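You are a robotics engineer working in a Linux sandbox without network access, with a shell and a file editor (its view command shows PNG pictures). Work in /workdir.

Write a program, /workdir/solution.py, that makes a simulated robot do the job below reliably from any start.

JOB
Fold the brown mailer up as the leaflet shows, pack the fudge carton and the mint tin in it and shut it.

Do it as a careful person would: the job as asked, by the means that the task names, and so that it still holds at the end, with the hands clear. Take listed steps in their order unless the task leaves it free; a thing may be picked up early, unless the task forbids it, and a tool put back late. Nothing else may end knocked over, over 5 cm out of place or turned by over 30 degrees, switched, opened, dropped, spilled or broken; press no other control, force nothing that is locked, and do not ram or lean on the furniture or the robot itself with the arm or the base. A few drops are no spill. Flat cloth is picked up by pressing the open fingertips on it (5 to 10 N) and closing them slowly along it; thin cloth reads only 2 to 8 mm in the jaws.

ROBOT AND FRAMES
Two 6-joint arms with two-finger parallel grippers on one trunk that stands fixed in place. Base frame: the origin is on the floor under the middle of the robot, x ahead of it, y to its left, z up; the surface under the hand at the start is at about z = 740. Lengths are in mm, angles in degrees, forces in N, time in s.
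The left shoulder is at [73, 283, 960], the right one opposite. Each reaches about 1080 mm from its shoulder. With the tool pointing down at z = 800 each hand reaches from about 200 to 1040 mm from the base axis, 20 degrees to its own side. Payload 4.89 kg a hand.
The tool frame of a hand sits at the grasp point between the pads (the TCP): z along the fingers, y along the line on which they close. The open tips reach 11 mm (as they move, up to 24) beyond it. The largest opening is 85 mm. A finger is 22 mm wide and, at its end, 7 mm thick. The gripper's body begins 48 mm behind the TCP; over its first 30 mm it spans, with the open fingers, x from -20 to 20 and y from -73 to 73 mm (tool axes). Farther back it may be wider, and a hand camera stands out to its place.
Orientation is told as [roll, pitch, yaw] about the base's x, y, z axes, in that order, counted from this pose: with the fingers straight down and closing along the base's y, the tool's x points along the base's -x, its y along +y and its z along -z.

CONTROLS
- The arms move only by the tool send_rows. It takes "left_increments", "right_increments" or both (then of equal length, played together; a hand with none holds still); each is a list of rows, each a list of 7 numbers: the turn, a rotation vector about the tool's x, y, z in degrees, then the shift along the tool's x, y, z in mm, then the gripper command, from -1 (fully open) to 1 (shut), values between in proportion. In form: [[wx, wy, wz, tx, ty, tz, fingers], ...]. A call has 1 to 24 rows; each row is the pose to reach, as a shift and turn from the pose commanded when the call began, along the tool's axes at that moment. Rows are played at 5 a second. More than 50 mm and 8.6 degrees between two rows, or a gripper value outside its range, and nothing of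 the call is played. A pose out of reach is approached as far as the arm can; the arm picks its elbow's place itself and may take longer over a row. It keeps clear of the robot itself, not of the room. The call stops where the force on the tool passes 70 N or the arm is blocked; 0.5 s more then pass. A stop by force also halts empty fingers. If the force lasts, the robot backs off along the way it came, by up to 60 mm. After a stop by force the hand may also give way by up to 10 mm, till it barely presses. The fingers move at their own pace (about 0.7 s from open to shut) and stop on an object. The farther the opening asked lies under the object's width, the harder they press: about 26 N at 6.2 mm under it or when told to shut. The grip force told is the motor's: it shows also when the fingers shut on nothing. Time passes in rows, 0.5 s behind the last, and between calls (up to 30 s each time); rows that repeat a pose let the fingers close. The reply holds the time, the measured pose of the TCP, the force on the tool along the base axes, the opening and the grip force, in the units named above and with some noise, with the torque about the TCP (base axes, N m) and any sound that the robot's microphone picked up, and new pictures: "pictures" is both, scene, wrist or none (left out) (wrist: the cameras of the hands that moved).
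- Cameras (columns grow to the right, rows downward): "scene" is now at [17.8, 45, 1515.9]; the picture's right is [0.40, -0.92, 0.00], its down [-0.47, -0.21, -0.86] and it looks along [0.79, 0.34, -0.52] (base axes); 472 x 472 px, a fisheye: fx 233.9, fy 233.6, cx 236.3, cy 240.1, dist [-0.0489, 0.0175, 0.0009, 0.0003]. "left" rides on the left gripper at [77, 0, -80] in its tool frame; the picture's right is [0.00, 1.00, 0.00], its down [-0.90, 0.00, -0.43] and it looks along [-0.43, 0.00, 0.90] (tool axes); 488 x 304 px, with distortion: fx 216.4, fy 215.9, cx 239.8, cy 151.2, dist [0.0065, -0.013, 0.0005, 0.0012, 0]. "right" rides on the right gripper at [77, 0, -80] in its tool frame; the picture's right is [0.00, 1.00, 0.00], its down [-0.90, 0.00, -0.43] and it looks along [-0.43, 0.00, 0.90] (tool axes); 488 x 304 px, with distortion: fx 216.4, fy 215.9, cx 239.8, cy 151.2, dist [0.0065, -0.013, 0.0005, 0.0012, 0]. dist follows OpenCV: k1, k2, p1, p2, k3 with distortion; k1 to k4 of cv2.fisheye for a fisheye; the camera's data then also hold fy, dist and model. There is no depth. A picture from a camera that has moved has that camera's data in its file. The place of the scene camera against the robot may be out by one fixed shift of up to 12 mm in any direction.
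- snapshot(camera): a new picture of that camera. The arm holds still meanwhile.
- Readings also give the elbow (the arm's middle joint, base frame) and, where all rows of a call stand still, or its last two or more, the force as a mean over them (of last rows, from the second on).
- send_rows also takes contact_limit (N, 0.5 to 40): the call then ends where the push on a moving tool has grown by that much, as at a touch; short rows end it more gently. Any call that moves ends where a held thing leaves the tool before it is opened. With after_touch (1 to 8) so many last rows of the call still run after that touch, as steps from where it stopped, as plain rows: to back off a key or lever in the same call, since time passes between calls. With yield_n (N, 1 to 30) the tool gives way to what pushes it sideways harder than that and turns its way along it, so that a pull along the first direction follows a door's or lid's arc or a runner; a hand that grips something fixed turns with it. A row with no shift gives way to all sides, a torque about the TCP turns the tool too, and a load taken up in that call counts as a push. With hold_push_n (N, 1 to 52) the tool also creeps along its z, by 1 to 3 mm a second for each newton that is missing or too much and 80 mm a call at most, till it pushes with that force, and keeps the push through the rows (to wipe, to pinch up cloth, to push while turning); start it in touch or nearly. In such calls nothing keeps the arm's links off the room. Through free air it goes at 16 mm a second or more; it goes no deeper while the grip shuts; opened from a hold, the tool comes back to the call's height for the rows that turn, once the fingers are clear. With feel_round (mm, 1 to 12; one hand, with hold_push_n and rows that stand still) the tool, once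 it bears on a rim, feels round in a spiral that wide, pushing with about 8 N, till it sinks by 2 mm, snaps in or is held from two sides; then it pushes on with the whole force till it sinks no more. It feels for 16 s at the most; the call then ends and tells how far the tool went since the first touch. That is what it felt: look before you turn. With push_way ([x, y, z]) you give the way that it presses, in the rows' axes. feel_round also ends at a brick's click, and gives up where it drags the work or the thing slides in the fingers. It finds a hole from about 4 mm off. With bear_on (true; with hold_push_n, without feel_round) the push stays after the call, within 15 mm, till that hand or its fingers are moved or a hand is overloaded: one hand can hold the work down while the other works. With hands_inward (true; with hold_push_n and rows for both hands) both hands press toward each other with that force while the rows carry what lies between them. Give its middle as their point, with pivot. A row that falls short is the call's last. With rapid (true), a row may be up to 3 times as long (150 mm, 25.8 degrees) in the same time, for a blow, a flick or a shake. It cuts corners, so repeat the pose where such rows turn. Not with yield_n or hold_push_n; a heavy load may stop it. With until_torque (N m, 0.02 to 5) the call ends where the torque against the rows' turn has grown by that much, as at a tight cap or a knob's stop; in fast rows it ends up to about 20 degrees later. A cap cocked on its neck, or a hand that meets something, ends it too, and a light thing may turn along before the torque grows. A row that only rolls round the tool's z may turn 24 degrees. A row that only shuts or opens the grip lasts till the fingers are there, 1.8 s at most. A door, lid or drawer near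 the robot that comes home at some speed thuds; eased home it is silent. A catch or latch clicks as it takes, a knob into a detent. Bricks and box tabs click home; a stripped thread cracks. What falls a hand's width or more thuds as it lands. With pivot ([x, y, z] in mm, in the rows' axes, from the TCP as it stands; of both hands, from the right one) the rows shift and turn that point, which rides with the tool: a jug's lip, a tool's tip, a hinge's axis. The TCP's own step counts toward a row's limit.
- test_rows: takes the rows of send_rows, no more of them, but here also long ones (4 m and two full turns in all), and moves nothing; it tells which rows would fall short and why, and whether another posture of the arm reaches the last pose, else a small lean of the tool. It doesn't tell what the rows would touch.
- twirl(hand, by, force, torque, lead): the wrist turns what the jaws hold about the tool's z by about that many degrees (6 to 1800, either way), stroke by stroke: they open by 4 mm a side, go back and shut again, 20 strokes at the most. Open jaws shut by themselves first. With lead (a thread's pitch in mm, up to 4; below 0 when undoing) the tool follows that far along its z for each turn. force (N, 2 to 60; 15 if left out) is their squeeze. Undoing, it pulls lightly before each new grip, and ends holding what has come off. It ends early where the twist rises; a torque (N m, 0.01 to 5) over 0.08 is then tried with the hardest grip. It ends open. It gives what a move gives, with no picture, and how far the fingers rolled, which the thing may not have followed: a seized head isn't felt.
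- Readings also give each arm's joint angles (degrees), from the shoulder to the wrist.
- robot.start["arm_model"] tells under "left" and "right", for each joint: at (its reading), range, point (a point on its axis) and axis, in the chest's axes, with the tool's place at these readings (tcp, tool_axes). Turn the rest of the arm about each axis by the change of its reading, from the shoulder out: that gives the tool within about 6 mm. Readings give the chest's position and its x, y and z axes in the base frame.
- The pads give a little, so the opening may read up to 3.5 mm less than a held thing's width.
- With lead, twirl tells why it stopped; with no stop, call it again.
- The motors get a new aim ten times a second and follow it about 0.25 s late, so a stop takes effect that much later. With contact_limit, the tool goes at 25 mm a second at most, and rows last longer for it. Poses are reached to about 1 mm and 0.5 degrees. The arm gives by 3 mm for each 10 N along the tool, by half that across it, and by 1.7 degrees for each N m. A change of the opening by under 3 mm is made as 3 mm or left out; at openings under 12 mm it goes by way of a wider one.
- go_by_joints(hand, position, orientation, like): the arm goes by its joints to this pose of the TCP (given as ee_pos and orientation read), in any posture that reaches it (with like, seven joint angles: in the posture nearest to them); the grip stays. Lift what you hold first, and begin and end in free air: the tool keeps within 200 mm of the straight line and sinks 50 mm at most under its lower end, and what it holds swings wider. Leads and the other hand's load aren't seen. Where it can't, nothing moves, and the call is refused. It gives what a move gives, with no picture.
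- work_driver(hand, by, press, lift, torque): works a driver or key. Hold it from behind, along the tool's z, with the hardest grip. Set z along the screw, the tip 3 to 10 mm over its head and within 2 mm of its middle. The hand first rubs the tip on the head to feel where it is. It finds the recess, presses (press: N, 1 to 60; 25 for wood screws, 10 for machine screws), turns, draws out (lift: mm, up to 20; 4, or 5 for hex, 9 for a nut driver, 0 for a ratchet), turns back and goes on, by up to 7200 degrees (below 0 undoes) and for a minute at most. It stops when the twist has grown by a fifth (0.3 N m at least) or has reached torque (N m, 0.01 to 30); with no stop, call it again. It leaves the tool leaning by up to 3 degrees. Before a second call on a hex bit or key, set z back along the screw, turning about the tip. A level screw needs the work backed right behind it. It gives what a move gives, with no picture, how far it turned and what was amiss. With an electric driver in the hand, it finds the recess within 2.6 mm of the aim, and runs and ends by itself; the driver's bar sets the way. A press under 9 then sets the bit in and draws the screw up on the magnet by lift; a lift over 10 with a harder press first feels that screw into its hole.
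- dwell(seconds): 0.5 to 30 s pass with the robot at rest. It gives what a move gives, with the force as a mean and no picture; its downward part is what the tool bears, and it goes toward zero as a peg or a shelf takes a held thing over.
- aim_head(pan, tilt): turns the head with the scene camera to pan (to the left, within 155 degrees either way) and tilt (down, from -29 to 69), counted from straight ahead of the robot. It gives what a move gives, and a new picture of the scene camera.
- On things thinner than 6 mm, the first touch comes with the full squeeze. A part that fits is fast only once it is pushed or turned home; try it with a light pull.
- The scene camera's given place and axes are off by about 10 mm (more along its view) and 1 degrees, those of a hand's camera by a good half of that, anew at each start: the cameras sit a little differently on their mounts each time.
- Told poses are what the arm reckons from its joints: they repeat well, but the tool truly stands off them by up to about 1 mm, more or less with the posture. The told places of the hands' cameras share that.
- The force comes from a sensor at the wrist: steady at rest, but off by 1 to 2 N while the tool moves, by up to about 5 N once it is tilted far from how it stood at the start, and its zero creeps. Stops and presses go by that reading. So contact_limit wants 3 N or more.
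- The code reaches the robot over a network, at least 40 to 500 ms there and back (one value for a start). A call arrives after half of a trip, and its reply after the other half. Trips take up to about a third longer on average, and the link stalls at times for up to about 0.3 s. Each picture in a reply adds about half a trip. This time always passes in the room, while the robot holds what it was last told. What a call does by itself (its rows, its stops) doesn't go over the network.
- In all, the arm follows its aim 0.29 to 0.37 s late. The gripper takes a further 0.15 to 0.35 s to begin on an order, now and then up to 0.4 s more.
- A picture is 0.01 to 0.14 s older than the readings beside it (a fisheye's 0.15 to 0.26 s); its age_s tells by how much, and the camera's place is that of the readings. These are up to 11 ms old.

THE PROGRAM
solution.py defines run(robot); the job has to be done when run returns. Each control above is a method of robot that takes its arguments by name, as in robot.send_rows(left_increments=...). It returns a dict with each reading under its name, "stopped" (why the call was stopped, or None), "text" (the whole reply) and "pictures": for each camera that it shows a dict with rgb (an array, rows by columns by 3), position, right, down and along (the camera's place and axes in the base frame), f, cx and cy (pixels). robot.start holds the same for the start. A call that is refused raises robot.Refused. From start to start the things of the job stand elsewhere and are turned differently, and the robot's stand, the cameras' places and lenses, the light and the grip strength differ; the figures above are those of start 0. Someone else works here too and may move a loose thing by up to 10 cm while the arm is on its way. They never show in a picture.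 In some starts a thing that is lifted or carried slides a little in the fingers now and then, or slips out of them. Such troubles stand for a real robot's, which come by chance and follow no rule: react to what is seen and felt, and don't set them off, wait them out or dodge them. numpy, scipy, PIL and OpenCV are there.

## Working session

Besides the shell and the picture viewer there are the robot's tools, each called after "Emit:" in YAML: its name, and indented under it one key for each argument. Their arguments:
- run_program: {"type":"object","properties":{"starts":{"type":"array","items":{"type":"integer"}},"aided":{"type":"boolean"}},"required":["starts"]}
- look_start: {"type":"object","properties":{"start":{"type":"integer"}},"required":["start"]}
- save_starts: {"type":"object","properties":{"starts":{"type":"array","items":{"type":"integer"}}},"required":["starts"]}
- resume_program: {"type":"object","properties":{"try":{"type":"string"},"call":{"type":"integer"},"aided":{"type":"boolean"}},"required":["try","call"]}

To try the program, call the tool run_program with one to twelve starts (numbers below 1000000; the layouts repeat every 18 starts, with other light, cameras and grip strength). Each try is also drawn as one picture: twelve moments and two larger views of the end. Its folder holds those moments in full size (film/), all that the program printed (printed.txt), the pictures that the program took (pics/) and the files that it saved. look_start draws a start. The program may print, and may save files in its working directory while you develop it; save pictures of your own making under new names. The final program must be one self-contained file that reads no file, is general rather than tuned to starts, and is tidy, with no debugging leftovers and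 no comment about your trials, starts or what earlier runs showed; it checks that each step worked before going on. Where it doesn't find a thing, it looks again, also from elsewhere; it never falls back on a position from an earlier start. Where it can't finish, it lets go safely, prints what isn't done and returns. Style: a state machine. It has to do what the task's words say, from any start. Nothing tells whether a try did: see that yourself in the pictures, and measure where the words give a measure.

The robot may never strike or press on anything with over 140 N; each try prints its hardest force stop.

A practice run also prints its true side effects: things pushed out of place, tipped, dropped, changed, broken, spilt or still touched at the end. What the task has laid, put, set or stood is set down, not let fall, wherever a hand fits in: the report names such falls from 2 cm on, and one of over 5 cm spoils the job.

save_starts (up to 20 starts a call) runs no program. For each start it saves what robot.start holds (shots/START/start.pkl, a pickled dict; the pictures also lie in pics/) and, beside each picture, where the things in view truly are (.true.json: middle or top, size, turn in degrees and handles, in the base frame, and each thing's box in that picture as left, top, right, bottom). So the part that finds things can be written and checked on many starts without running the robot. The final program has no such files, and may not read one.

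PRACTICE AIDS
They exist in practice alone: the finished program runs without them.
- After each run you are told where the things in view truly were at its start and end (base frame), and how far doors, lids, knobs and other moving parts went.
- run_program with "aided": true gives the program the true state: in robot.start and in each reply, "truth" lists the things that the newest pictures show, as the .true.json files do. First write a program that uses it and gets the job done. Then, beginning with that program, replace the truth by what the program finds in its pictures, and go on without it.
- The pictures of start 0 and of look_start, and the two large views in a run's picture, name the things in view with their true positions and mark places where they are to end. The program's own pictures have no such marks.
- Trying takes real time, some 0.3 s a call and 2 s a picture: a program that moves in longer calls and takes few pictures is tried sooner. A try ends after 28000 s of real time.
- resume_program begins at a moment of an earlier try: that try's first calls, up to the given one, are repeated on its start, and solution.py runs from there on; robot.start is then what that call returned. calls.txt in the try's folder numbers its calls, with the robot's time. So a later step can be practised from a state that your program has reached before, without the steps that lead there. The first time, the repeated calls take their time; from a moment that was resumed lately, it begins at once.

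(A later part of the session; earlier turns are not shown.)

```bash
cd /workdir/dev; wc -l src/*; cat src/f_job.py
```

```text
   83 src/a_geometry.py
  126 src/b_mailer.py
  177 src/c_hands.py
  317 src/d_eyes.py
  114 src/e_aims.py
  657 src/f_job.py
  163 src/z_dev.py
 1637 total
# -------------------------------------------------------------------------------------------------- the job

ROOM = Frame()
STIFFNESS = 2.3                                     # N for each mm that an aim lies inside what it presses on
PIVOT, SWEEP = vec(0, 43, 0), 235.0                 # the flat blank turns about this point, within this radius
PINS = [vec(side * x, y, CARD / 2) for side in (1, -1)        # the middles of the blank's outer panels
        for x, y in ((183, 0), (108, -80), (108, 80), (100, 178), (25, -84), (25, 243))]
STROKE, SLIP = 100.0, 0.2                           # of a dragging fingertip: its longest way, the share lost
GRIP_HEIGHT = 11.0                                  # a shallow grip keeps the fingers' links above the walls
OUTLOOKS = ((Aim((60, 0, 190), pointing(0), OPEN), 0.015),       # where to look from, and the misfit allowed
            (Aim((130, -40, 210), pointing(-20, 12, -20), OPEN), 0.03),
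            (Aim((70, -10, 230), pointing(0), OPEN), 0.08))
TRIES = {"clear_table": 10, "line_up": 20, "drag": 16, "pack": 10, "check_item": 14}
AFTER_BLOCK = {"drag": "line_up", "front_wall": "line_up"}

# How an item is packed: across which of its sizes it is gripped, at which y of the box it is set down, to
# which y it is slid, and behind which y all of it has to end.
Berth = namedtuple("Berth", "item across set_at slide_to front")


def hand_of(side):
    return "right" if side > 0 else "left"


class Job:
    """The state machine. Each state does a step, checks it and returns the next state."""

    def __init__(self, robot):
        self.robot, self.hands, self.eyes = robot, Hands(robot), Eyes()
        self.carton, self.tin = Item("fudge carton", (95, 40, 18), 0.5, 18), Item("mint tin", (76, 49, 18), -0.36, 6)
        self.to_pack = [Berth(self.carton, 1, 0, 36, 5), Berth(self.tin, 0, -19, -16, -48)]
        self.box = None
        self.side = 1
        self.loaded = False                         # the working hand carries an item
        self.fixture = None                         # the hand that holds the box by a wall
        self.fold = None                            # the fold that is still to be done on the other side
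        self.done = set()
        self.tries = Counter()

    def run(self, state="survey"):
        try:
            while state:
                if self.tries[state, self.side] >= TRIES.get(state, 6):
                    raise Trouble("it was tried %d times" % self.tries[state, self.side])
                self.tries[state, self.side] += 1
                state = self.step(state)
        except (Trouble, self.robot.Refused) as trouble:
            print("Not done: the step '%s' and those after it (%s)." % (state, trouble))
            self.let_go_safely()

    def step(self, state):
        try:
            return getattr(self, state)()
        except Blocked:
            self.draw_back(*(hand for hand in HANDS if hand != self.fixture))
            return AFTER_BLOCK.get(state, state)

    # The hand on the +x side works, the other one holds.

    @property
    def worker(self):
        return hand_of(self.side)

    @property
    def holder(self):
        return hand_of(-self.side)

    @property
    def frame(self):
        return self.box.frame(self.side)

    def work(self, *path, **options):
        return self.hands.move(self.frame, {self.worker: path}, **options)

    def hold(self, *path, **options):
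        return self.hands.move(self.frame, {self.holder: path}, **options)

    def wait(self, seconds):
        self.hands.call("dwell", seconds=seconds)

    def rest(self, *hands):
        aims = {"left": vec(400, 480, 290), "right": vec(400, -480, 290)}
        self.hands.move(ROOM, {hand: [Aim(aims[hand], pointing(180), OPEN)] for hand in hands})

    def pinch(self, hand, aim, gap, distance, via=()):
        """Come along the fingers with this opening and shut them. True if card is between them."""
        self.hands.move(self.frame, {hand: [*via, backed(aim, distance, gap), STAY]})
        self.hands.settle(hand)
        self.hands.move(self.frame, {hand: [opened(aim, gap), aim, STAY, STAY]}, step=20)
        return self.hands.opening(hand) > CARD / 2

    def release(self, hand, distance, gap=40, then=()):
        aim = opened(self.hands.aim(hand, self.frame), gap)
        if hand == self.fixture:
            self.fixture = None
        self.hands.move(self.frame, {hand: [aim, STAY, STAY, backed(aim, distance), *then]}, step=25)

    def press(self, frame, aims, force):
        """Bring shut fingertips down at these aims and press."""
        self.hands.move(frame, {hand: [shifted(aim, Z * 8), STAY] for hand, aim in aims.items()})
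        for hand in aims:
            self.hands.settle(hand)
        self.hands.move(frame, {hand: [aim, shifted(aim, -Z * force / STIFFNESS)] for hand, aim in aims.items()},
                        step=5)
        return all(self.hands.force(hand, frame)[2] > force / 3 for hand in aims)

    def views(self, *hands):
        return [self.eyes.view(self.hands.call("snapshot", camera=hand), hand) for hand in hands]

    def overlook(self, *free, otherwise=None):
        """Look at the mailer from above the working side and find its place and these creases."""
        for aim, tolerance in OUTLOOKS:
            self.work(aim, STAY)
            self.hands.settle(self.worker)
            if self.eyes.fit_mailer(self.views(self.worker), self.box, PLACE + free, otherwise, tolerance):
                return
        raise Trouble("the mailer is not to be made out")

    def finished(self, fold, following):
        """Each fold is done on both sides before the next one begins."""
        self.done.add((fold, self.side))
        self.fold = fold
        return following if (fold, -self.side) in self.done else "hand_over"

    def pair(self, *names):
        return tuple((name, self.side) for name in names)

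    # Finding things and making room

    def survey(self):
        self.rest(*HANDS)
        for pan in (0, 25, -25):
            picture = self.hands.call("aim_head", pan=pan, tilt=45)["pictures"]["scene"]
            self.box = self.eyes.survey(picture, (self.carton, self.tin))
            if self.box:
                return "calibrate"
        return "survey"

    def calibrate(self):
        """Find how each hand's camera sits on its mount, from views of the flat blank; correct the survey."""
        middle, views = self.box.frame().to_base((0, 79, 0)), []
        for side in (1, -1):
            hand, frame = hand_of(side), Frame(min(middle[0], 760), middle[1], -90, side)
            for tip, axes in (((110, 0, 190), pointing(0, 15, 0)), ((20, -60, 230), pointing(-90)),
                              ((0, -40, 120), pointing(-45)), ((70, 0, 200), pointing(0)),
                              ((30, 10, 160), pointing(50))):
                self.hands.move(frame, {hand: [Aim(tip, axes, OPEN), STAY]})
                views += self.views(hand)
            self.rest(hand)
        if not self.eyes.calibrate(views, self.box):
            return "survey"
        error = self.box.frame().to_base((0, 79, 0)) - middle
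        self.eyes.table.edge, self.eyes.table.doubt = self.eyes.table.edge + np.clip(error[0], -40, 40), 15
        for item in (self.carton, self.tin):
            item.state.update(zip("xy", item.middle() + error))
        return "clear_table"

    def start_place(self):
        """Where the first walls are folded: the front wall faces the holding hand."""
        side = 1 if cos(self.box["yaw"]) < 0 else -1
        return side, vec(self.eyes.table.edge + 140, 50 * side, 90 + 90 * side)

    def work_place(self):
        """Where the rest is done: the front wall faces the robot."""
        return vec(max(self.eyes.table.edge + 100, min(620, self.eyes.table.edge + 180)), 0, -90)

    def clear_table(self):
        """Set aside what lies where the blank will be dragged and turned."""
        start = self.box.frame().to_base(PIVOT)
        goal = Frame(*self.start_place()[1]).to_base(PIVOT)
        swept = np.vstack([np.linspace(start, goal, 12), Frame(*self.work_place()).origin])

        def room(point):
            return norm(swept - point).min() - SWEEP

        for item, other in ((self.carton, self.tin), (self.tin, self.carton)):
            if room(item.middle()) < 60:
                self.side = 1 if item.state["y"] < 0 else -1
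                spots = [spot for spot in self.eyes.table.spots() if spot[1] * self.side < 0]
                spots = [spot for spot in spots if norm(spot - other.middle()) > 140]
                wanted = vec(self.eyes.table.edge + 170, -380 * self.side, TABLE)
                spot = min(spots, key=lambda spot: norm(spot - wanted) + 10 * max(0, 85 - room(spot)))
                if self.pick(item, 1):
                    self.carry(item, Frame(*spot[:2], -90, self.side), [], Aim(vec(0, 0, 0), pointing(-90)))
                self.find(item)
                self.rest(self.worker)
                return "clear_table"
        return "line_up"

    def line_up(self):
        """Look at the blank with both hands; go on if it lies at its starting place."""
        middle = ROOM.from_base(self.box.frame().to_base(PIVOT))
        self.hands.move(ROOM, {hand: [Aim(middle + vec(0, -110 * side, 190), pinning(side), SHUT), STAY]
                               for side, hand in ((side, hand_of(side)) for side in (1, -1))})
        if not self.eyes.fit_mailer(self.views(*HANDS), self.box, PLACE + ("front",) * (self.box["front"] != 0)):
            return "survey"
        self.side, goal = self.start_place()
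        if abs(wrap(goal[2] - self.box["yaw"])) > 6 or norm(goal[:2] - self.box.place()[:2]) > 20:
            return "drag"
        return "front_wall"

    def drag(self):
        """Drag and turn the blank under two fingertips, pressed on panels that lie far apart."""
        goal, yaw, force = self.start_place()[1], self.box["yaw"], 9
        start = self.box.frame().to_base(PIVOT)
        way, whole_turn = Frame(*goal).to_base(PIVOT) - start, 1.2 * wrap(goal[2] - yaw)
        for turn in whole_turn * vec(1, 0.4, 0):
            share = STROKE / max(STROKE, np.hypot(norm(way), 200 * np.radians(turn)))
            tracks = np.array([[ROOM.from_base(start + way * t) + turned(Z * (yaw + turn * t)) @ (pin - PIVOT)
                                for t in np.linspace(0, share, 6)] for pin in PINS])
            tracks -= SLIP / 2 * (tracks[:, -1:] - tracks[:, :1])
            tracks = tracks[tracks[:, :, 0].min(1) > self.eyes.table.edge + 50]
            right, left = (5 * np.maximum(stretch(tracks, side).max(1) - 840, 0) for side in (1, -1))
            apart = (tracks[None, :, :, 1] - tracks[:, None, :, 1]).min(2) - right[:, None] - left[None, :]
            if apart.max() > 150:
                break
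        paths = {hand_of(side): [bearing(point, Z, pinning(side)) for point in tracks[index]]
                 for side, index in zip((1, -1), np.unravel_index(apart.argmax(), apart.shape))}
        self.hands.move(ROOM, {hand: [shifted(path[0], Z * 60)] for hand, path in paths.items()})
        if self.press(ROOM, {hand: path[0] for hand, path in paths.items()}, force):
            self.hands.move(ROOM, {hand: [shifted(aim, -Z * force / STIFFNESS) for aim in path] + [STAY]
                                   for hand, path in paths.items()}, step=14)
            yaw += turn * share * (1 - SLIP)
            self.box.put(*(start + way * share * (1 - SLIP) - turned(Z * yaw) @ PIVOT)[:2], yaw)
        self.hands.move(ROOM, {hand: [shifted(self.hands.aim(hand, ROOM), Z * 40)] for hand in HANDS}, step=20)
        return "line_up"

    # Leaflet, picture 2: front and back wall

    def front_wall(self):
        """Lift the front edge by friction, get a finger under it and pinch the wall."""
        pin = bearing(vec(30, 30, CARD / 2), Z, pointing(0, 15, 90))
        edge, upright = vec(30, FRONT_EDGE, 0), pointing(0)
        self.hands.move(self.frame, {self.worker: [shifted(pin, Z * 70)],
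                                     self.holder: [Aim(edge + vec(0, -13, 60), upright, SHUT)]})
        place = self.box.place()
        if not self.eyes.fit_mailer(self.views(*HANDS), self.box, PLACE) or norm(self.box.place() - place) > 8:
            return "line_up"
        self.press(self.frame, {self.worker: pin}, 30)
        self.hold(Aim(edge + vec(0, -13, 4)), STAY)
        self.hands.settle(self.holder)
        self.hold(Aim(edge + vec(0, -13, -0.5)), STAY, Aim(edge + vec(0, 9 - FINGER, -0.5)), STAY, step=4)
        crease = vec(30, self.hands.aim(self.holder, self.frame, measured=True).tip[1] + FINGER + 58, 0)
        arc = [Aim(crease + raised(-Y, angle) * 53.5 - Y * FINGER) for angle in np.linspace(0, 50, 13)[1:]]
        self.hold(*arc, STAY, step=6)
        aim = front_pinch(45)
        self.hold(shifted(arc[-1], vec(0, -10, 4)), shifted(arc[-1], vec(0, -46, 0)), step=12)
        self.hold(shifted(aim, vec(0, -55, 30))._replace(gap=32), Aim(aim.tip - Y * 50))
        self.hold(Aim(aim.tip), STAY, Aim(gap=SHUT), STAY, STAY, step=8)
        self.work(shifted(pin, Z * 12), shifted(pin, Z * 90), step=25)
        if self.hands.opening(self.holder) < CARD / 2:
            self.release(self.holder, 90)
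            self.box["front"] = 15
            return "line_up"
        self.fixture, self.box["front"] = self.holder, 45
        return "back_wall"

    def back_wall(self):
        """Crease the back wall by swinging the floor up against it, then push it well over."""
        pin = bearing(vec(-10, 90, CARD / 2), Z, pointing(0, 48, 90))
        self.work(shifted(pin, Z * 90))
        self.press(self.frame, {self.worker: pin}, 20)
        self.hold(*(front_pinch(*at) for at in ((45, 20), (40, 45), (28, 70), (18, 90), (2, 112))), step=14, turn=5)
        self.wait(4)
        self.hold(*(front_pinch(*at) for at in ((15, 90), (25, 70), (30, 58))), step=14, turn=5)
        self.work(*(shifted(pin, shift) for shift in (vec(0, 0, 8), vec(0, 170, 140), vec(0, 330, 140))))
        self.hold(*(front_pinch(*at) for at in ((36, 40), (40, 20), (40, 0))), STAY, step=14, turn=5)
        self.work(Aim((20, 300, 60), pointing(90, 55, 90)), Aim((20, 150, 38)), STAY)
        self.hands.settle(self.worker)
        self.work(back_push(55), step=12)
        self.work(*(back_push(angle) for angle in (70, 90, 105, 120, 135, 150, 167)), step=8, turn=5)
        self.wait(10)
        self.work(*(back_push(angle) for angle in (150, 135, 120, 105, 90, 75)), Aim((20, 200, 45)), step=10, turn=5)
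        self.work(Aim((20, 300, 200)))
        self.rest(self.worker)
        self.box.state.update(back=82, lid=-6)
        return "turn_to_front"

    def turn_to_front(self):
        """Turn the front wall to the robot, crease it well and let go."""
        self.hold(*(front_pinch(angle) for angle in (55, 70, 84)))
< truncated lines 290-383 >
...ling(*at) for at in course), step=4, turn=4)
        self.work(rolling(12, 0, 9.5), STAY, Aim(gap=4), STAY, STAY, Aim(gap=14), STAY, STAY, STAY, step=2)
        if self.hands.clicks == clicks:
            self.seat_tabs()
        self.work(Aim(gap=25), STAY, STAY, STAY)
        self.work(backed(self.hands.aim(self.worker, self.frame), 100))
        parts = ("back", *self.pair("outer", "ridge", "inner", "front ear", "back ear"))
        self.box.state.update(zip(parts, (89, 90, 88, 92, 90, 90)))
        self.overlook("lid", *self.pair("outer"), otherwise=dict(zip(parts, (84, 50, 41, 70))))
        if self.box["outer", self.side] < 80:
            return "inner_wall"
        return self.finished("inner_wall", "let_go")

    def let_go(self):
        self.release(self.holder, 130)
        return "pack"

    def seat_tabs(self):
        """Press the wall's ridge down with the palm till the tabs drop into their slots."""
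        clicks, tilted = self.hands.clicks, pointing(-90, 40, -90)
        self.work(Aim((84.8, 15, 26), pointing(-90, 20, -90)), Aim((84.8, 34, 25), tilted), step=4, turn=4)
        self.work(Aim((84.8, 34, 1)), STAY, STAY, step=2)
        for gap in (4, 22) * 3:
            if self.hands.clicks == clicks:
                self.work(Aim(gap=gap), *[STAY] * 5)

    # Packing

    def find(self, item):
        """Look at an item from above with the working hand; from higher up if it is not in sight."""
        for height, camera in ((130, 180), (260, 180), (130, 180), (260, 180 + 70 * self.side), (130, 180)):
            far = np.clip((stretch(item.middle(), self.side) - 780) / 5, 0, 30)
            above = ROOM.from_base(item.middle()) + vec(-far * height / 65, 0, height)
            self.hands.move(ROOM, {self.worker: [Aim(above, pointing(camera, far, 180), OPEN), STAY]})
            if self.eyes.fit_item(*self.views(self.worker), item) and height < 200:
                return
        raise Trouble("the %s is not to be seen" % item.name)

    def draw_in(self, item, way):
        """Drag an item along the table under one fingertip."""
        pin = Aim(ROOM.from_base(item.middle()) + Z * (item.size[2] + 1), pointing(180, 30, 180), SHUT)
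        self.hands.move(ROOM, {self.worker: [shifted(pin, Z * 60)]})
        if self.press(ROOM, {self.worker: pin}, 7):
            self.hands.move(ROOM, {self.worker: [shifted(self.hands.aim(self.worker, ROOM), way), STAY]}, step=12)
            item.state.update(zip("xy", item.middle() + way))
        self.hands.move(ROOM, {self.worker: [shifted(self.hands.aim(self.worker, ROOM), Z * 60)]})

    def pick(self, item, across):
        """Grip an item across its length (0) or width (1). True if it is in the fingers."""
        hand, width = self.worker, item.size[across]
        self.find(item)
        if stretch(item.middle(), self.side) > 860:
            self.draw_in(item, -X * (stretch(item.middle(), self.side) - 760))
            return False
        yaw = item.state["yaw"] + 90 * (1 - across)
        roll, seen = EASY_ROLL[hand] + wrap(yaw - EASY_ROLL[hand], 180), item.middle()
        hover = Aim(ROOM.from_base(seen) + Z * (70 if item.foot else 45), pointing(roll + 180), min(OPEN, width + 24))
        self.hands.move(ROOM, {hand: [hover, STAY]})
        if not self.eyes.fit_item(*self.views(hand), item) or norm(item.middle() - seen) > 12:
            self.hands.move(ROOM, {hand: [shifted(hover, Z * 60)]})
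            return False
        roll += wrap(item.state["yaw"] + 90 * (1 - across) - roll, 180)
        grip = Aim(ROOM.from_base(item.middle()) + Z * (item.foot + GRIP_HEIGHT), pointing(roll + 180))
        self.hands.move(ROOM, {hand: [Aim(grip.tip * (1, 1, 0) + Z * (hover.tip[2] - 10), grip.axes), STAY]})
        self.hands.settle(hand)
        if self.hands.move(ROOM, {hand: [grip]}, touch=8):
            self.hands.move(ROOM, {hand: [Aim(gap=width + 8), STAY, Aim(gap=width - 2.5), STAY, STAY, STAY]})
            self.loaded = abs(self.hands.opening(hand) - width + 1) < 3 and self.hands.reply[hand + "_grasp_force"] > 3
        if not self.loaded:
            self.hands.move(ROOM, {hand: [Aim(gap=hover.gap), STAY, STAY, shifted(grip, Z * 100)]})
        return self.loaded

    def carry(self, item, frame, way, goal):
        """Take the held item over these waypoints and set it down with its middle at the goal."""
        hand, width = self.worker, self.hands.gap[self.worker] + 2.5
        lift = shifted(self.hands.aim(hand, frame), Z * 14)
        way = [lift, *way, shifted(goal, Z * (GRIP_HEIGHT + 12)), STAY]
        if self.hands.move(frame, {hand: way}, step=25, carrying=True):
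            self.hands.settle(hand)
            self.hands.move(frame, {hand: [shifted(goal, Z * (GRIP_HEIGHT - 1))]}, touch=4, carrying=True)
            self.hands.move(frame, {hand: [Aim(gap=min(OPEN, width + 3.5)), STAY, STAY, STAY]})
        self.loaded = False
        here = self.hands.aim(hand, frame).tip
        item.state.update(zip("xy", frame.to_base(here)))
        self.hands.move(frame, {hand: [Aim(vec(*here[:2], 130))]}, step=25)

    def in_box(self, item):
        """An item's x, y and turn in the box's frame."""
        return *self.frame.from_base(item.middle())[:2], self.side * wrap(item.state["yaw"] - self.box["yaw"], 180)

    def pack(self):
        """Set the next item down in the box, lengthwise from side to side."""
        item, across, y, *_ = self.to_pack[0]
        self.side = 1 if item.state["y"] < self.box["y"] else -1
        self.rest(self.holder)
        self.overlook("lid")
        if not self.pick(item, across):
            return "pack"
        axes = pointing(0 if across else -90)
        start = self.frame.from_base(item.middle())
        beside = [Aim((200, -20, GRIP_HEIGHT + 14), axes)] if start[0] > 200 or start[1] > HALF_DEPTH else []
        rise = Aim(vec(*(beside[0].tip if beside else start)[:2], 88))
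        self.carry(item, self.frame, [*beside, rise, Aim((0, y, 88), axes)], Aim(vec(0, y, CARD), axes))
        return "check_item"

    def check_item(self):
        """The item has to lie in the box and leave room for the next item, the wings and the flap."""
        berth = self.to_pack[0]
        item = berth.item
        self.overlook("lid")
        item.foot = CARD
        seen = self.eyes.fit_item(*self.views(self.worker), item)
        x, y, turn = self.in_box(item)
        if abs(x) > HALF_WIDTH or abs(y) > HALF_DEPTH:
            item.foot = 0
        if not (seen and item.foot):
            return "pack"
        outline = self.frame.from_base(item.slabs()[0][0])
        if np.abs(outline[:, 0]).max() > 71 or outline[:, 1].min() < berth.front:
            return "slide" if abs(turn) < 25 else "pack"
        self.to_pack.pop(0)
        self.rest(self.worker)
        if self.to_pack:
            return "pack"
        self.side = -1
        return "hold_side"

    def slide(self):
        """Slide the item to its place under two fingertips, while the other hand holds the box down."""
        def fingertips(x, y, turn):
            axes = pointing(turn - 90, np.interp(y, (-30, 30), (0, 22)), turn - 90)
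            return bearing(vec(x, y - 8, CARD / 2 + item.size[2]), Z, axes)._replace(gap=44)

        item, goal = self.to_pack[0].item, self.to_pack[0].slide_to
        first, last = fingertips(*self.in_box(item)), fingertips(0, goal, 0)
        pin = bearing(vec(-85, 0, CARD / 2 + WALL), Z, pointing(180, 40, 180))
        self.hands.move(self.frame, {self.holder: [shifted(pin, vec(-80, 0, 80)), shifted(pin, Z * 30)],
                                     self.worker: [shifted(first, vec(0, -15, 110)), shifted(first, Z * 70)]})
        self.press(self.frame, {self.holder: pin}, 12)
        if self.press(self.frame, {self.worker: first}, 7):
            self.work(shifted(last, -Z * 7 / STIFFNESS), STAY, step=5)
        here = self.hands.aim(self.worker, self.frame)
        self.work(shifted(here, Z * 15), shifted(here, vec(0, -30, 120)), step=25)
        self.hold(shifted(pin, Z * 20), shifted(pin, vec(-100, 0, 80)))
        self.rest(self.holder)
        return "check_item"

    # Pictures 6 and 7: wings, flap and lid

    def lid_slope(self):
        return self.box["back"] + self.box["lid"]

    def hold_side(self):
        """Pinch a side wall so as to hold the box for the other hand, and set the box straight."""
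        self.overlook("lid")
        self.work(Aim((200, -20, 190), pointing(-90)))
        grip = side_pinch()
        if not self.pinch(self.holder, grip, 40, 70, via=[shifted(backed(grip, 110, 40), vec(-20, 0, 20))]):
            self.release(self.holder, 90, then=[Aim((-200, -20, 190), pointing(-90))])
            return "hold_side"
        self.fixture = self.holder
        self.box.put(*self.work_place())
        self.hold(grip, STAY, step=10, turn=4)
        return "turn_wing"

    def look_at_wing(self, angle):
        self.work(Aim((220, -30, 200), pointing(-60, 20, 0), OPEN), STAY)
        self.box["wing", self.side] = angle
        if not self.eyes.fit_mailer(self.views(self.worker), self.box, ("lid", *self.pair("wing"))):
            self.overlook("lid", *self.pair("wing"))
        return self.box["wing", self.side]

    def turn_wing(self):
        """Crease a wing by a pinch."""
        self.work(Aim((200, -20, 190), pointing(-90)))
        lid, start = self.lid_slope(), self.box["wing", self.side]
        flat = wing_pinch(lid, start)
        if not self.pinch(self.worker, flat, 60, 70, via=[shifted(backed(flat, 70, 60), vec(30, -60, 60))]):
            self.release(self.worker, 70, 60)
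            return "plough_wing" if self.look_at_wing(start) > 40 else "turn_wing"
        self.work(*(wing_pinch(lid, angle) for angle in (20, 40, 60, 80, 95, 108) if angle > start), *[STAY] * 4)
        self.work(wing_pinch(lid, 84), wing_pinch(lid, 60))
        self.release(self.worker, 60, 30)
        self.box["wing", self.side] = 55
        return "plough_wing"

    def plough_wing(self):
        """Fold the wing nearly flat on the lid, so that it springs back to a right angle."""
        lid, start = self.lid_slope(), self.box["wing", self.side] - 5
        first = wing_plough(lid, start, 12)
        self.work(backed(first, 50, first.gap), STAY)
        self.hands.settle(self.worker)
        course = ((62, 12), (75, 11), (90, 10), (105, 8), (120, 4), (135, 0), (150, 0), (160, 0))
        self.work(first, *(wing_plough(lid, *at) for at in course if at[0] > start), step=5)
        self.wait(4 * self.tries["plough_wing", self.side])
        away = [wing_plough(lid, *at) for at in ((145, 1, 33), (130, 3, 38), (115, 6, 48), (100, 10, 60))]
        self.work(*away, backed(away[-1], 80), step=12)
        angle = self.look_at_wing(92)
        if angle < 83:
            return "plough_wing" if angle > 40 else "turn_wing"
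        if self.box["wing", -self.side] > 40:
            return "flap"
        self.release(self.holder, 90, then=[Aim((-200, -20, 190), pointing(-90))])
        self.rest(self.worker)
        self.side = -self.side
        return "hold_side"

    def flap(self):
        """Crease the flap by a pinch and lead the lid part of the way down."""
        def grip(lid, angle):
            return flap_pinch(lid, angle, np.interp(self.box["x"], (600, 720), (0, 35)))

        lid = self.lid_slope()
        flat = grip(lid, 0)
        if not self.pinch(self.worker, flat, 60, 60, via=[Aim(backed(flat, 60).tip + vec(50, -20, 10), pointing(0), 60)]):
            self.release(self.worker, 60, 60)
            self.overlook("lid", "flap")
            return "flap"
        course = zip(np.linspace(lid, 64, 5)[1:], (30, 60, 85, 108))
        self.work(*(grip(*at) for at in course), *[STAY] * 4)
        self.work(*(grip(*at) for at in ((70, 85), (80, 60), (91, 54), (102, 50))), STAY)
        self.release(self.holder, 60, then=[Aim((-220, -20, 170), pointing(-135))])
        self.work(*(grip(*at) for at in ((115, 45), (128, 37), (138, 30))), step=15)
        self.wait(3)
        self.work(grip(126, 41), grip(113, 51), step=25)
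        self.release(self.worker, 76, then=[Aim((120, -90, 230), pointing(-90, 20, -90))])
        self.box.state.update(lid=113 - self.box["back"], flap=50)
        return "shut"

    def shut(self):
        """With one hand behind the box, steer the flap in behind the front wall and press the lid home."""
        self.work(Aim((190, -20, 170), pointing(0, 20, 0), OPEN), STAY)
        self.eyes.fit_mailer(self.views(*HANDS), self.box, PLACE + ("lid", "flap"))
        lid, flap = self.lid_slope(), self.box["flap"]
        backstop = turned(Y * -20) @ pointing(102, 14, 90)
        self.hold(Aim((-180, 70, 150), pointing(135), SHUT), Aim((0, 100, 110), backstop), Aim((0, 85, 48)), STAY, step=30)
        self.hands.settle(self.holder)
        self.hold(Aim((0, 66.5, 48)), STAY, step=8)
        first = flap_push(lid, flap)
        self.work(Aim((150, -80, 200), pointing(-45, 25, -45), first.gap), shifted(first, vec(0, -10, 40)), STAY)
        self.hands.settle(self.worker)
        course = ((128, flap + 2), (136, 68), (140, 84), (143, 98), (146, 111), (152, 112), (158, 111))
        self.work(first, *(flap_push(*at) for at in course), STAY, step=4)
        course = ((159, 122, 56), (162, 115, 66), (170, 105, 70), (178, 100, 70), (183, 100, 70))
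        self.work(*(lid_push(*at) for at in course), step=4)
        self.wait(5)
        self.work(shifted(lid_push(*course[-1]), Z * 20), Aim((150, -60, 170)), step=20)
        self.hold(Aim((0, 85, 48)), Aim((0, 100, 110)), Aim((-200, 60, 150), pointing(150)))
        self.rest(self.holder)
        self.box.state.update(lid=91, flap=90)
        self.work(Aim((190, -20, 120), pointing(0, 30, 0), OPEN), STAY)
        if not self.eyes.fit_mailer(self.views(self.worker), self.box, PLACE + ("lid",)):
            self.overlook("lid", "flap")
        if self.lid_slope() < 175:
            return "shut"
        self.rest(self.worker)
        return None

    # When something goes wrong

    def draw_back(self, *hands):
        """Set down what is carried, open these hands, back them off along their fingers and raise them."""
        if self.loaded:
            here = self.hands.aim(self.worker, ROOM).tip
            self.hands.move(ROOM, {self.worker: [Aim(here * (1, 1, 0) + Z * 5)]}, touch=4, carrying=True)
            self.loaded = False
        for hand in hands:
            here = self.hands.aim(hand, ROOM)
            if here.tip[2] < 250:
                away = backed(here, 70)
                wider = Aim(gap=min(OPEN, self.hands.opening(hand) + 12))
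                path = [wider, STAY, STAY, STAY, away, shifted(away, Z * max(0, 190 - away.tip[2]))]
                self.hands.move(ROOM, {hand: path}, step=20)

    def let_go_safely(self):
        try:
            self.draw_back(*HANDS)
        except (Trouble, self.robot.Refused) as trouble:
            print("The hands could not be drawn back (%s)." % trouble)


def run(robot):
    Job(robot).run()
```

```bash
cd /workdir/dev; sed -n 284,388p src/f_job.py; cat src/e_aims.py
```

```text
        self.hold(*(shifted(front_pinch(angle), -Z) for angle in (100, 112, 124)))
        self.wait(3)
        self.hold(*(shifted(front_pinch(angle), -Z) for angle in (105, 88, 72)), STAY)
        self.release(self.holder, 90, 50)
        self.box["front"] = 72
        return "take_hold"

    def take_hold(self):
        """Pinch the front wall so as to hold the box for the other hand."""
        self.hold(Aim((-110, -70, 190), pointing(180, 18, 180), 60))
        self.overlook("front", "back", "lid")
        if not self.pinch(self.holder, front_hold(self.box["front"]), 60, 90):
            self.release(self.holder, 90, 60)
            return "take_hold"
        self.fixture = self.holder
        self.hold(front_hold((self.box["front"] + 88) / 2), front_hold(), STAY)
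        self.box["front"] = 88
        self.overlook("back", "lid")
        return "ears"

    def hand_over(self):
        """The working hand takes the front wall, the other one lets go of it and works from now on."""
        if not self.pinch(self.worker, mirrored(front_hold()), 40, 110):
            self.release(self.worker, 110)
            self.overlook("back", "lid")
            return "hand_over"
        self.release(self.holder, 110)
        self.fixture, self.side = self.worker, -self.side
        self.overlook("back", "lid")
        return self.fold

    # Picture 3: ears

    def ears(self):
        for end, name, wall in ((-1, "front ear", "front"), (1, "back ear", "back")):
            def push(angle, reach):
                return ear_push(end, self.box[wall] - 3 * (end > 0), angle, reach, end > 0)

            first = push(-22, 38)
            self.work(shifted(first, vec(70, 0, 120)), shifted(first, vec(45, 0, 60)), STAY)
            self.hands.settle(self.worker)
            self.work(shifted(first, vec(30, 0, 5)), first, step=25)
            course = ((0, 38), (20, 38), (40, 38), (60, 38), (80, 36), (100, 32), (120, 32), (135, 34))
            self.work(*(push(*at) for at in course), push(157, 36), step=10)
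            self.wait(5)
            self.work(*(push(*at) for at in course[:2:-1]), Aim((150, end * 10, 70)), step=15)
            self.box[name, self.side] = 92
        self.overlook("back", "lid", *self.pair("front ear", "back ear"))
        if min(self.box[ear] for ear in self.pair("front ear", "back ear")) < 72:
            return "ears"
        return self.finished("ears", "straighten")

    def straighten(self):
        """Pull the back wall upright by its ear."""
        wall = self.box["back"]
        if self.pinch(self.worker, back_ear_pinch(wall), 36, 80):
            self.work(back_ear_pinch((wall + 93) / 2), back_ear_pinch(93), STAY, step=5, turn=3)
            self.box["back"] = 86
        self.release(self.worker, 70, 30)
        self.overlook("back", "lid")
        return "outer_wall" if self.box["back"] > 78 else "straighten"

    # Pictures 4 and 5: side walls

    def outer_wall(self):
        """Tip the box to get a finger under the side, then raise the side and bend its inner wall over."""
        level, tip = front_hold(), turned(Y * -5)
        tipped = Aim(tip @ (level.tip + X * HALF_WIDTH) - X * HALF_WIDTH, tip @ level.axes)
        self.hands.move(self.frame, {self.holder: [tipped], self.worker: [Aim((270, 8, 80), pointing(180, 45, 0), SHUT)]})
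        self.work(Aim((235, 8, 12)), Aim((206, 8, 8)), STAY, step=12)
        self.hands.move(self.frame, {self.holder: [level, STAY], self.worker: [Aim((200, 8, 24))]}, step=5, turn=2)
        course = ((14, 32, 45), (22, 45, 45), (35, 56, 45), (50, 64, 42), (66, 70, 25), (82, 72, 12), (91, 90, 5))
        self.work(*(inner_push(*at) for at in course), inner_push(84, 112, 5), turn=5, step=8)
        self.wait(4)
        course = ((82, 62, 12), (66, 54, 25), (52, 46, 35))
        self.work(*(inner_push(*at) for at in course), Aim((200, 8, 110)), step=12, turn=5)
        self.work(Aim((200, 0, 170)))
        self.box.state.update(zip(self.pair("outer", "ridge", "inner"), (49, 45, 15)))
        self.overlook("back", "lid", *self.pair("outer", "ridge"))
        if self.box["outer", self.side] < 30:
            return "outer_wall"
        return self.finished("outer_wall", "inner_wall")

    def inner_wall(self):
        """Stand the outer wall up with one finger and roll the inner wall down with the other."""
        self.work(Aim((230, 0, 170)), Aim((177, 0, 146), pointing(-90, 57, 0), OPEN), Aim((147, 0, 92)), STAY)
        self.hands.settle(self.worker)
        self.work(*(rolling(54.4, 57, OPEN, outer) for outer in (36, 52, 64, 76, 84, 90)), STAY, step=8)
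        clicks = self.hands.clicks
        course = ((55, 57, 68), (55, 57, 52), (55, 40, 50), (55, 25, 50), (53, 10, 51), (43, 0, 52), (30, 0, 45),
                  (20, 0, 35), (14, 0, 26), (12, 0, 18))
        self.work(*(rolling(*at) for at in course), step=4, turn=4)
        self.work(rolling(12, 0, 9.5), STAY, Aim(gap=4), STAY, STAY, Aim(gap=14), STAY, STAY, STAY, step=2)
        if self.hands.clicks == clicks:
            self.seat_tabs()
        self.work(Aim(gap=25), STAY, STAY, STAY)
        self.work(backed(self.hands.aim(self.worker, self.frame), 100))
        parts = ("back", *self.pair("outer", "ridge", "inner", "front ear", "back ear"))
        self.box.state.update(zip(parts, (89, 90, 88, 92, 90, 90)))
        self.overlook("lid", *self.pair("outer"), otherwise=dict(zip(parts, (84, 50, 41, 70))))
        if self.box["outer", self.side] < 80:
            return "inner_wall"
        return self.finished("inner_wall", "let_go")

    def let_go(self):
# ---------------------------------------------------------------------------- where the fingers meet the card

def nose(axes, normal):
    """From the tip's middle to the corner of the shut fingers that bears on a face with this normal."""
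    a = -normal @ axes
    size = np.hypot(a[0], a[2])
    return axes @ vec(6.5 * np.tanh(8 * a[0]) + 4.5 * a[0] / size, FINGER * np.tanh(8 * a[1]), 4.5 * (a[2] / size - 1))


def bearing(point, normal, axes):
    """Shut fingers on a face of the card; the point lies inside the card."""
    return Aim(point + normal * CARD / 2 - nose(axes, normal), axes, SHUT)


def shifted(aim, shift):
    return aim._replace(tip=aim.tip + shift)


def pinning(side):
    """Tool axes in the base frame for a hand that leans to its own side, with the camera looking inward."""
    return pointing(-90 * side, 15, -90 * side)


def front_pinch(angle, floor=0):
    """The front wall pinched to move the blank; the floor may be swung up about the back crease."""
    crease = vec(30, HALF_DEPTH, CARD / 2) + raised(-Y, floor) * 2 * HALF_DEPTH
    return Aim(crease + raised(-Y, floor + angle) * 28, pointing(0, 90 - floor - angle, -90), SHUT)


def front_hold(angle=88):
    """The front wall pinched by a hand that keeps clear of the +x side."""
    tip = vec(-36, -HALF_DEPTH, CARD / 2) + raised(-Y, angle) * 28
    return Aim(tip, turned(X * (90 - angle)) @ pointing(180, 18, 180), SHUT)


def back_push(angle):
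    lean = np.interp(angle, (55, 70, 90, 120, 160), (53, 55, 50, 37, 26))
    point = vec(20, HALF_DEPTH, CARD / 2) + raised(Y, angle) * 45
    return bearing(point, raised(Y, angle - 90), pointing(90, lean, 90))


def ear_push(end, wall, angle, reach, loose):
    """A push on the front (end -1) or back (end 1) ear; a wall that nothing holds leans away under it."""
    wall += loose * 6 * (8.4 + 0.42 * angle) * cos(angle) / reach * (angle > 0)
    up, inward = raised(Y * end, wall), raised(Y * end, wall + 90)
    point = vec(EAR_CREASE, HALF_DEPTH * end, CARD / 2) + up * 18 + (X * cos(angle) + inward * sin(angle)) * reach
    return bearing(point, X * sin(angle) - inward * cos(angle), pointing(-90, 45, -18 * (end > 0)))


def back_ear_pinch(wall):
    point = vec(EAR_CREASE + 0.6, HALF_DEPTH, CARD / 2) + raised(Y, wall) * 32 + raised(Y, wall + 90) * 27
    return Aim(point, turned(X * (wall - 70)) @ pointing(-90), SHUT)


def inner_push(outer, bend, lean):
    """A push on the inner wall, which stands bent by so much against the outer one."""
    point = (vec(HALF_WIDTH, 8, CARD / 2) + raised(X, outer) * WALL + raised(X, outer + bend / 2) * RIDGE
             + raised(X, outer + bend) * 42)
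    aim = bearing(point, raised(X, outer + bend - 90), pointing(180, lean, 0))
    return aim._replace(tip=vec(aim.tip[0], 8, aim.tip[2]))


def rolling(height, lean, gap, outer=90):
    """The end of the outer finger's pad on the outer wall, the other finger over the inner wall."""
    point = vec(HALF_WIDTH, 0, CARD / 2) + raised(X, outer) * (height - CARD / 2) + raised(X, outer - 90) * CARD / 2
    return Aim(point - raised(X, -lean) * gap / 2, pointing(-90, lean, 0), gap)


def side_pinch():
    """The finished side wall on the -x side, pinched to hold the box."""
    return Aim(vec(-85, -22, 40), pointing(-90, 22, -90), SHUT)


def wing_pinch(lid, angle):
    """Here and below, lid is the lid's slope: 90 upright, 180 shut."""
    along, inward = raised(Y, lid), raised(Y, lid + 90)
    outward = X * cos(angle) + inward * sin(angle)
    axes = pointing_from(outward * cos(35) + along * sin(35), inward * cos(angle) - X * sin(angle))
    return Aim(LID_HINGE + X * WING_CREASE + outward * 22 + along * 60, axes, SHUT)


def wing_plough(lid, angle, behind, reach=31):
    """The front finger bears on the wing and folds it over, the rear one stands behind the lid."""
    along, inward = raised(Y, lid), raised(Y, lid + 90)
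    across = WING_CREASE + reach * cos(angle) + CARD / 2 * sin(angle) + 4.5
    ahead = reach * sin(angle) - CARD / 2 * cos(angle) - FINGER * np.clip((100 - angle) / 20, 0, 1)
    gap = max(ahead + CARD / 2 + behind, 4)
    axes = pointing_from(X * cos(42) + along * sin(42), inward)
    return Aim(LID_HINGE + X * across + along * 54 + inward * (ahead - gap / 2), axes, gap)


def flap_pinch(lid, angle, slant):
    """A hand that slants to its side reaches farther."""
    along = raised(Y, lid + angle)
    tip = LID_HINGE + X * (30 - slant / 2) + raised(Y, lid) * LID + along * 24
    return Aim(tip, pointing_from(along * cos(slant) + X * sin(slant), raised(Y, lid + angle + 90)), SHUT)


def straddling(point, slope, gap, finger):
    """The fingers astride the flap's crease, with the end of the front (1) or rear (-1) pad at the point."""
    tip = point + raised(Y, slope - 90) * finger * gap / 2 + raised(Y, slope) * 2
    return Aim(tip, turned(X * (slope - 90)) @ pointing(0, 16, 0), gap)


def flap_push(lid, angle):
    slope, normal = max(110, lid - 36), lid + angle - 90
    point = LID_HINGE + raised(Y, lid) * LID + raised(Y, lid + angle) * 35
    return straddling(point + raised(Y, normal) * (CARD / 2 + FINGER * max(0, sin(slope - normal))), slope, 43, 1)


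def lid_push(lid, slope, gap):
    return straddling(LID_HINGE + raised(Y, lid) * (LID - 32) + raised(Y, lid - 90) * CARD / 2, slope, gap, -1)
```

```bash
cd /workdir/dev; cat src/a_geometry.py src/b_mailer.py src/c_hands.py
```

```text
"""Fold a mailer as its leaflet shows, pack a fudge carton and a mint tin in it, and shut it.

Lengths are in mm, angles in degrees, forces in N. The mailer's frame has its origin on the table under the
middle of the floor panel, y toward the lid and z up. Every one-sided step is written for the +x side; the
other hand does it in the mirrored frame.
"""
import re
from collections import Counter, namedtuple

import cv2
import numpy as np
from scipy.spatial.transform import Rotation

# ------------------------------------------------------------------------------------------------- geometry

TABLE = 740.0
X, Y, Z = np.eye(3)


class Trouble(Exception):
    """The job cannot go on."""


class Blocked(Trouble):
    """A hand met something in its way."""


def vec(*values):
    return np.array(values, float)


def sin(angle):
    return np.sin(np.radians(angle))


def cos(angle):
    return np.cos(np.radians(angle))


def wrap(angle, period=360):
    return (angle + period / 2) % period - period / 2


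def norm(vector):
    return np.linalg.norm(vector, axis=-1)


def unit(vector):
    return np.asarray(vector, float) / np.linalg.norm(vector, axis=-1, keepdims=True)


def turned(rotation_vector):
    return cv2.Rodrigues(np.radians(np.asarray(rotation_vector, float)))[0]


def rotation_vector(matrix):
    return Rotation.from_matrix(matrix).as_rotvec(degrees=True)


def heading(azimuth):
    return vec(cos(azimuth), sin(azimuth), 0)


def raised(direction, angle):
    """A level direction, raised toward z."""
    return direction * cos(angle) + Z * sin(angle)


class Frame:
    """A frame on the table. With side -1 its x axis is mirrored, and so are the tool's poses in it."""

    def __init__(self, x=0.0, y=0.0, yaw=0.0, side=1):
        self.origin = vec(x, y, TABLE)
        self.axes = turned(Z * yaw) @ np.diag([side, 1.0, 1.0])
        self.flip = np.diag([1.0, side, 1.0])

    def to_base(self, points):
        return self.origin + np.asarray(points, float) @ self.axes.T

    def from_base(self, points):
        return (np.asarray(points, float) - self.origin) @ self.axes


# ----------------------------------------------------------------------------------------------- the things

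CARD = 2.8
HALF_WIDTH, HALF_DEPTH = 88.2, 54.0                 # the floor, from its middle to the creases
EAR_CREASE, WING_CREASE = 84.9, 77.0                # from the middle line
WALL, RIDGE, LID = 59.0, 6.7, 104.6                 # from crease to crease
FRONT_EDGE = -112.0
LID_HINGE = vec(0, HALF_DEPTH + 0.6, CARD / 2 + WALL)
PLACE = ("x", "y", "yaw")

Panel = namedtuple("Panel", "parent crease away outline")


def cut_blank():
    """The panels of the flat blank. Those that come in pairs are keyed (name, side)."""
    def both_halves(half):
        return half + [(-x, y) for x, y in reversed(half)]

    panels = {
        "floor": Panel(None, (0, 0), (0, 1), both_halves([(88.2, -54), (88.2, 54)])),
        "front": Panel("floor", (0, -54), (0, -1), both_halves([(84.9, -112), (84.9, -54)])),
        "back": Panel("floor", (0, 54), (0, 1), both_halves([(84.9, 54), (84.9, 113)])),
        "lid": Panel("back", (0, 113), (0, 1), both_halves([(77, 113), (77, 217.6)])),
        "flap": Panel("lid", (0, 217.6), (0, 1), both_halves([(73, 217.6), (73, 252), (67, 264.5), (55, 270.5)])),
    }
    ear = [(84.9, 56.5), (134.5, 56.5), (134.5, 96), (110, 109.5), (84.9, 111)]
    paired = {
        "front ear": ("front", [(x, -y) for x, y in ear]),
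        "back ear": ("back", ear),
        "outer": ("floor", [(88.2, -55.5), (147.3, -55.5), (147.3, 55.5), (88.2, 55.5)]),
        "ridge": ("outer", [(147.3, -52), (154, -52), (154, 52), (147.3, 52)]),
        "inner": ("ridge", [(154, -51), (212, -49), (212, 49), (154, 51)]),
        "wing": ("lid", [(77, 116), (93, 120), (110, 135), (127.5, 160), (127.5, 194), (77, 212)]),
    }
    for side in (1, -1):
        for name, (parent, outline) in paired.items():
            points = [(side * x, y) for x, y in outline]
            panels[name, side] = Panel(parent if parent in panels else (parent, side), points[0], (side, 0), points)
    return panels


def rim(outline):
    """Points along an outline, some 6 mm apart."""
    corners = np.column_stack([outline, np.zeros(len(outline))])
    return np.vstack([np.linspace(a, b, max(1, round(norm(b - a) / 6)), endpoint=False)
                      for a, b in zip(corners, np.roll(corners, -1, 0))])


PANELS = cut_blank()
RIMS = {name: rim(panel.outline) for name, panel in PANELS.items()}


class Mailer:
    """What is believed of the mailer: its place on the table and the angle of each crease."""

    def __init__(self, x, y, yaw):
        self.state = dict.fromkeys(PANELS, 0.0)
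        self.put(x, y, yaw)

    def __getitem__(self, key):
        return self.state[key]

    def __setitem__(self, key, value):
        self.state[key] = value

    def put(self, x, y, yaw):
        self.state.update(x=x, y=y, yaw=yaw)

    def place(self):
        return vec(self["x"], self["y"], self["yaw"])

    def frame(self, side=1):
        return Frame(*self.place(), side)

    def panel_poses(self):
        """For each panel the turn and shift that take the flat blank's points to the base frame."""
        frame = self.frame()
        poses = {"floor": (frame.axes, frame.to_base(Z * CARD / 2))}
        for name, panel in PANELS.items():
            if panel.parent is not None:
                fold = turned(vec(panel.away[1], -panel.away[0], 0) * self[name])
                crease = vec(*panel.crease, 0)
                axes, shift = poses[panel.parent]
                poses[name] = (axes @ fold, axes @ (crease - fold @ crease) + shift)
        return poses

    def slabs(self):
        """For each panel the rims of its two faces, in the base frame."""
        return [(RIMS[name] + vec(-1, 1)[:, None, None] * Z * CARD / 2) @ axes.T + shift
                for name, (axes, shift) in self.panel_poses().items()]


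class Item:
    """A thing to pack: its size, its tint (pink above 0, green below), how far down from its top the tint goes, and
    where it is believed to lie."""

    def __init__(self, name, size, tint, band):
        self.name, self.size, self.tint, self.band = name, vec(*size), tint, band
        self.state = dict(x=0.0, y=0.0, yaw=0.0)
        self.foot = 0.0

    def middle(self):
        return vec(self.state["x"], self.state["y"], TABLE)

    def slabs(self):
        top = rim(self.size[:2] / 2 * [(1, 1), (-1, 1), (-1, -1), (1, -1)]) + Z * (self.foot + self.size[2])
        return [Frame(**self.state).to_base([top, top - Z * self.band])]


class Table:
    """The table's near edge (x), how unsure that is, and its two ends (y)."""

    def __init__(self, edge, right, left):
        self.edge, self.doubt, self.right, self.left = edge, 40, right, left

    def top(self):
        """Points round what is surely the table's top."""
        near, far = self.edge + self.doubt, self.edge + 600
        return rim([(near, self.right), (far, self.right), (far, self.left), (near, self.left)]) + Z * TABLE

    def spots(self):
        """Places within easy reach where an item may be set aside."""
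        return [vec(x, y, TABLE) for x in np.arange(self.edge + 90, min(self.edge + 350, 900), 20)
                for y in np.arange(max(self.right + 80, -520), min(self.left - 80, 520), 20)]


# ------------------------------------------------------------------------------------------------ the hands

HANDS = ("left", "right")
OPEN, SHUT = 85.0, 0.0
FINGER = 6.6                                        # thickness of a fingertip
TOOL_DOWN = np.diag([-1.0, 1.0, -1.0])
EASY_ROLL = {"left": -25, "right": 25}              # the roll that puts the wrist in the middle of its range

# A waypoint: the point between the ends of the fingers, the tool's axes, the opening. None keeps a part.
Aim = namedtuple("Aim", "tip axes gap", defaults=(None, None, None))
STAY = Aim()


def tip_length(gap):
    """How far the fingertips reach beyond the TCP; they swing on links."""
    return np.sqrt(57.15 ** 2 - (gap / 2 - 4.9) ** 2) - 33.2


def pointing(camera, lean=0, toward=0):
    """Tool axes with the camera at one azimuth and the wrist leaning toward another."""
    return turned(heading(toward + 90) * lean) @ turned(Z * (camera - 180)) @ TOOL_DOWN


def pointing_from(wrist, closing):
    """Tool axes from the direction toward the wrist and the line on which the fingers close."""
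    z = -unit(wrist)
    y = unit(closing - z * (z @ closing))
    return np.column_stack([np.cross(y, z), y, z])


def backed(aim, distance, gap=None):
    """The same aim, drawn back along the fingers."""
    return Aim(aim.tip - aim.axes[:, 2] * distance, aim.axes, gap)


def opened(aim, gap):
    """The aim at which the hand stands still while its shut fingers open."""
    return backed(aim, tip_length(SHUT) - tip_length(gap), gap)


def mirrored(aim):
    """The same aim on the other side of the box."""
    return Aim(aim.tip * (-1, 1, 1), np.diag([-1, 1, 1]) @ aim.axes @ np.diag([1, -1, 1]), aim.gap)


def lean_and_roll(axes, hand):
    wrist = -axes[:, 2]
    normal = np.cross(Z, wrist)
    lean = normal / max(norm(normal), 1e-9) * np.degrees(np.arctan2(norm(normal), wrist[2]))
    camera = turned(-lean) @ axes[:, 0]
    roll = np.degrees(np.arctan2(-camera[1], -camera[0]))
    return lean, EASY_ROLL[hand] + wrap(roll - EASY_ROLL[hand])


def turning(start, end, hand):
    """The size of a turn and its course over 0..1; a wide roll goes the way that the wrist can go."""
    (lean0, roll0), (lean1, roll1) = lean_and_roll(start, hand), lean_and_roll(end, hand)
    if abs(roll1 - roll0) <= 45:
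        whole = rotation_vector(start.T @ end)
        return norm(whole), lambda t: start @ turned(whole * t)
    swing = norm(lean1 - lean0)
    return (1.1 * np.hypot(swing, abs(roll1 - roll0) + 0.3 * swing),
            lambda t: turned(lean0 + (lean1 - lean0) * t) @ turned(Z * (roll0 + (roll1 - roll0) * t)) @ TOOL_DOWN)


def stretch(points, side):
    """How far points lie from the shoulder on the right (1) or left (-1) side, seen from above."""
    return norm(points[..., :2] - vec(73, -283 * side))


def tool_pose(reply, hand):
    axes = Rotation.from_euler("xyz", reply[hand + "_orientation"], degrees=True).as_matrix() @ TOOL_DOWN
    return vec(*reply[hand + "_ee_pos"]), axes


def hand_parts(reply, hand):
    """The corners of convex parts that enclose a hand, in the base frame."""
    place, axes = tool_pose(reply, hand)
    half, tip = reply[hand + "_finger_gap"] / 2, tip_length(reply[hand + "_finger_gap"])
    parts = [((-20, 20), [(y, z) for y in (-45, 45) for z in (-66, -100)]),
             ((-58, 97), [(y, z) for y in (-20, 20) for z in (-85, -126)]),
             ((-40, 40), [(y, z) for y in (-40, 40) for z in (-100, -300)])]
    for side in (1, -1):
        finger = [(half, tip), (half + 7, tip), (half + 14, tip - 8), (half + 14, tip - 45), (half, tip - 45)]
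        links = [(half, tip - 38), (half + 30, tip - 45), (68, -66), (68, -95), (5, -78)]
        parts += [((-width, width), [(side * y, z) for y, z in part]) for width, part in ((11, finger), (19, links))]
    return [place + np.array([(x, y, z) for x in xs for y, z in part]) @ axes.T for xs, part in parts]


class Hands:
    """Plays waypoints as rows and keeps the readings."""

    def __init__(self, robot):
        self.robot, self.reply = robot, robot.start
        self.told = {hand: tool_pose(self.reply, hand) for hand in HANDS}
        self.gap = {hand: min(OPEN, self.opening(hand)) for hand in HANDS}
        self.bias = dict.fromkeys(HANDS, np.zeros(3))
        self.clicks = 0

    def call(self, control, **arguments):
        self.reply = {**self.reply, **getattr(self.robot, control)(**arguments)}
        self.clicks += self.reply["text"].count("click")
        return self.reply

    def opening(self, hand):
        return self.reply[hand + "_finger_gap"]

    def force(self, hand, frame):
        return (vec(*self.reply[hand + "_contact_force"]) - self.bias[hand]) @ frame.axes

    def settle(self, hand):
        """In free air and at rest: take the readings as the commanded pose and as zero force."""
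        self.told[hand] = tool_pose(self.reply, hand)
        self.bias[hand] = vec(*self.reply[hand + "_contact_force"])

    def aim(self, hand, frame, measured=False):
        place, axes = tool_pose(self.reply, hand) if measured else self.told[hand]
        tip = place + axes[:, 2] * tip_length(self.gap[hand])
        return Aim(frame.from_base(tip), frame.axes.T @ axes @ frame.flip, self.gap[hand])

    def rows_through(self, frame, paths, step, turn):
        """For each hand the TCP's place, axes and opening at each row; the hands pass waypoints together."""
        at = {hand: self.aim(hand, frame) for hand in paths}
        rows = {hand: [] for hand in paths}
        for index in range(max(len(path) for path in paths.values())):
            legs, count = {}, 1
            for hand, path in paths.items():
                given = path[min(index, len(path) - 1)]
                goal = Aim(*(old if new is None else np.array(new, float) for old, new in zip(at[hand], given)))
                size, course = turning(*(frame.axes @ aim.axes @ frame.flip for aim in (at[hand], goal)), hand)
                count = max(count, int(np.ceil(max(norm(goal.tip - at[hand].tip) / step, size / turn) - 1e-6)))
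                legs[hand] = (at[hand], goal, course)
                at[hand] = goal
            for hand, (start, goal, course) in legs.items():
                for t in np.arange(1, count + 1) / count:
                    axes, gap = course(t), start.gap + (goal.gap - start.gap) * t
                    tip = frame.to_base(start.tip + (goal.tip - start.tip) * t)
                    rows[hand].append((tip - axes[:, 2] * tip_length(gap), axes, float(gap)))
        return rows

    def increment(self, hand, place, axes, gap):
        told_place, told_axes = self.told[hand]
        shift = (place - told_place) @ told_axes
        return [*rotation_vector(told_axes.T @ axes).tolist(), *shift.tolist(), 1 - 2 * gap / OPEN]

    def move(self, frame, paths, step=40, turn=8, touch=None, carrying=False):
        """Follow the paths at so many mm and degrees a row. False: a touch or a lost load ended it early."""
        rows = self.rows_through(frame, paths, step, turn)
        done, count = 0, len(next(iter(rows.values())))
        while done < count:
            parts = {hand: rows[hand][done:done + 24] for hand in rows}
            arguments = {hand + "_increments": [self.increment(hand, *row) for row in part]
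                         for hand, part in parts.items()}
            if touch:
                arguments["contact_limit"] = touch
            stopped = self.call("send_rows", **arguments)["stopped"]
            if not stopped:
                for hand, part in parts.items():
                    self.told[hand], self.gap[hand] = part[-1][:2], part[-1][2]
                    if hand + " hand out of reach" in self.reply["text"]:
                        self.told[hand] = tool_pose(self.reply, hand)
                done += 24
                continue
            found = re.search(r"row (\d+)", stopped)
            played = min(max(int(found.group(1)), 1), count - done) if found else 1
            self.told = {hand: tool_pose(self.reply, hand) for hand in HANDS}
            self.gap.update({hand: part[played - 1][2] for hand, part in parts.items()})
            lost = "left the tool" in stopped
            if lost and not carrying:
                done += played
            elif lost or touch:
                return False
            else:
                raise Blocked(stopped)
        return True
```

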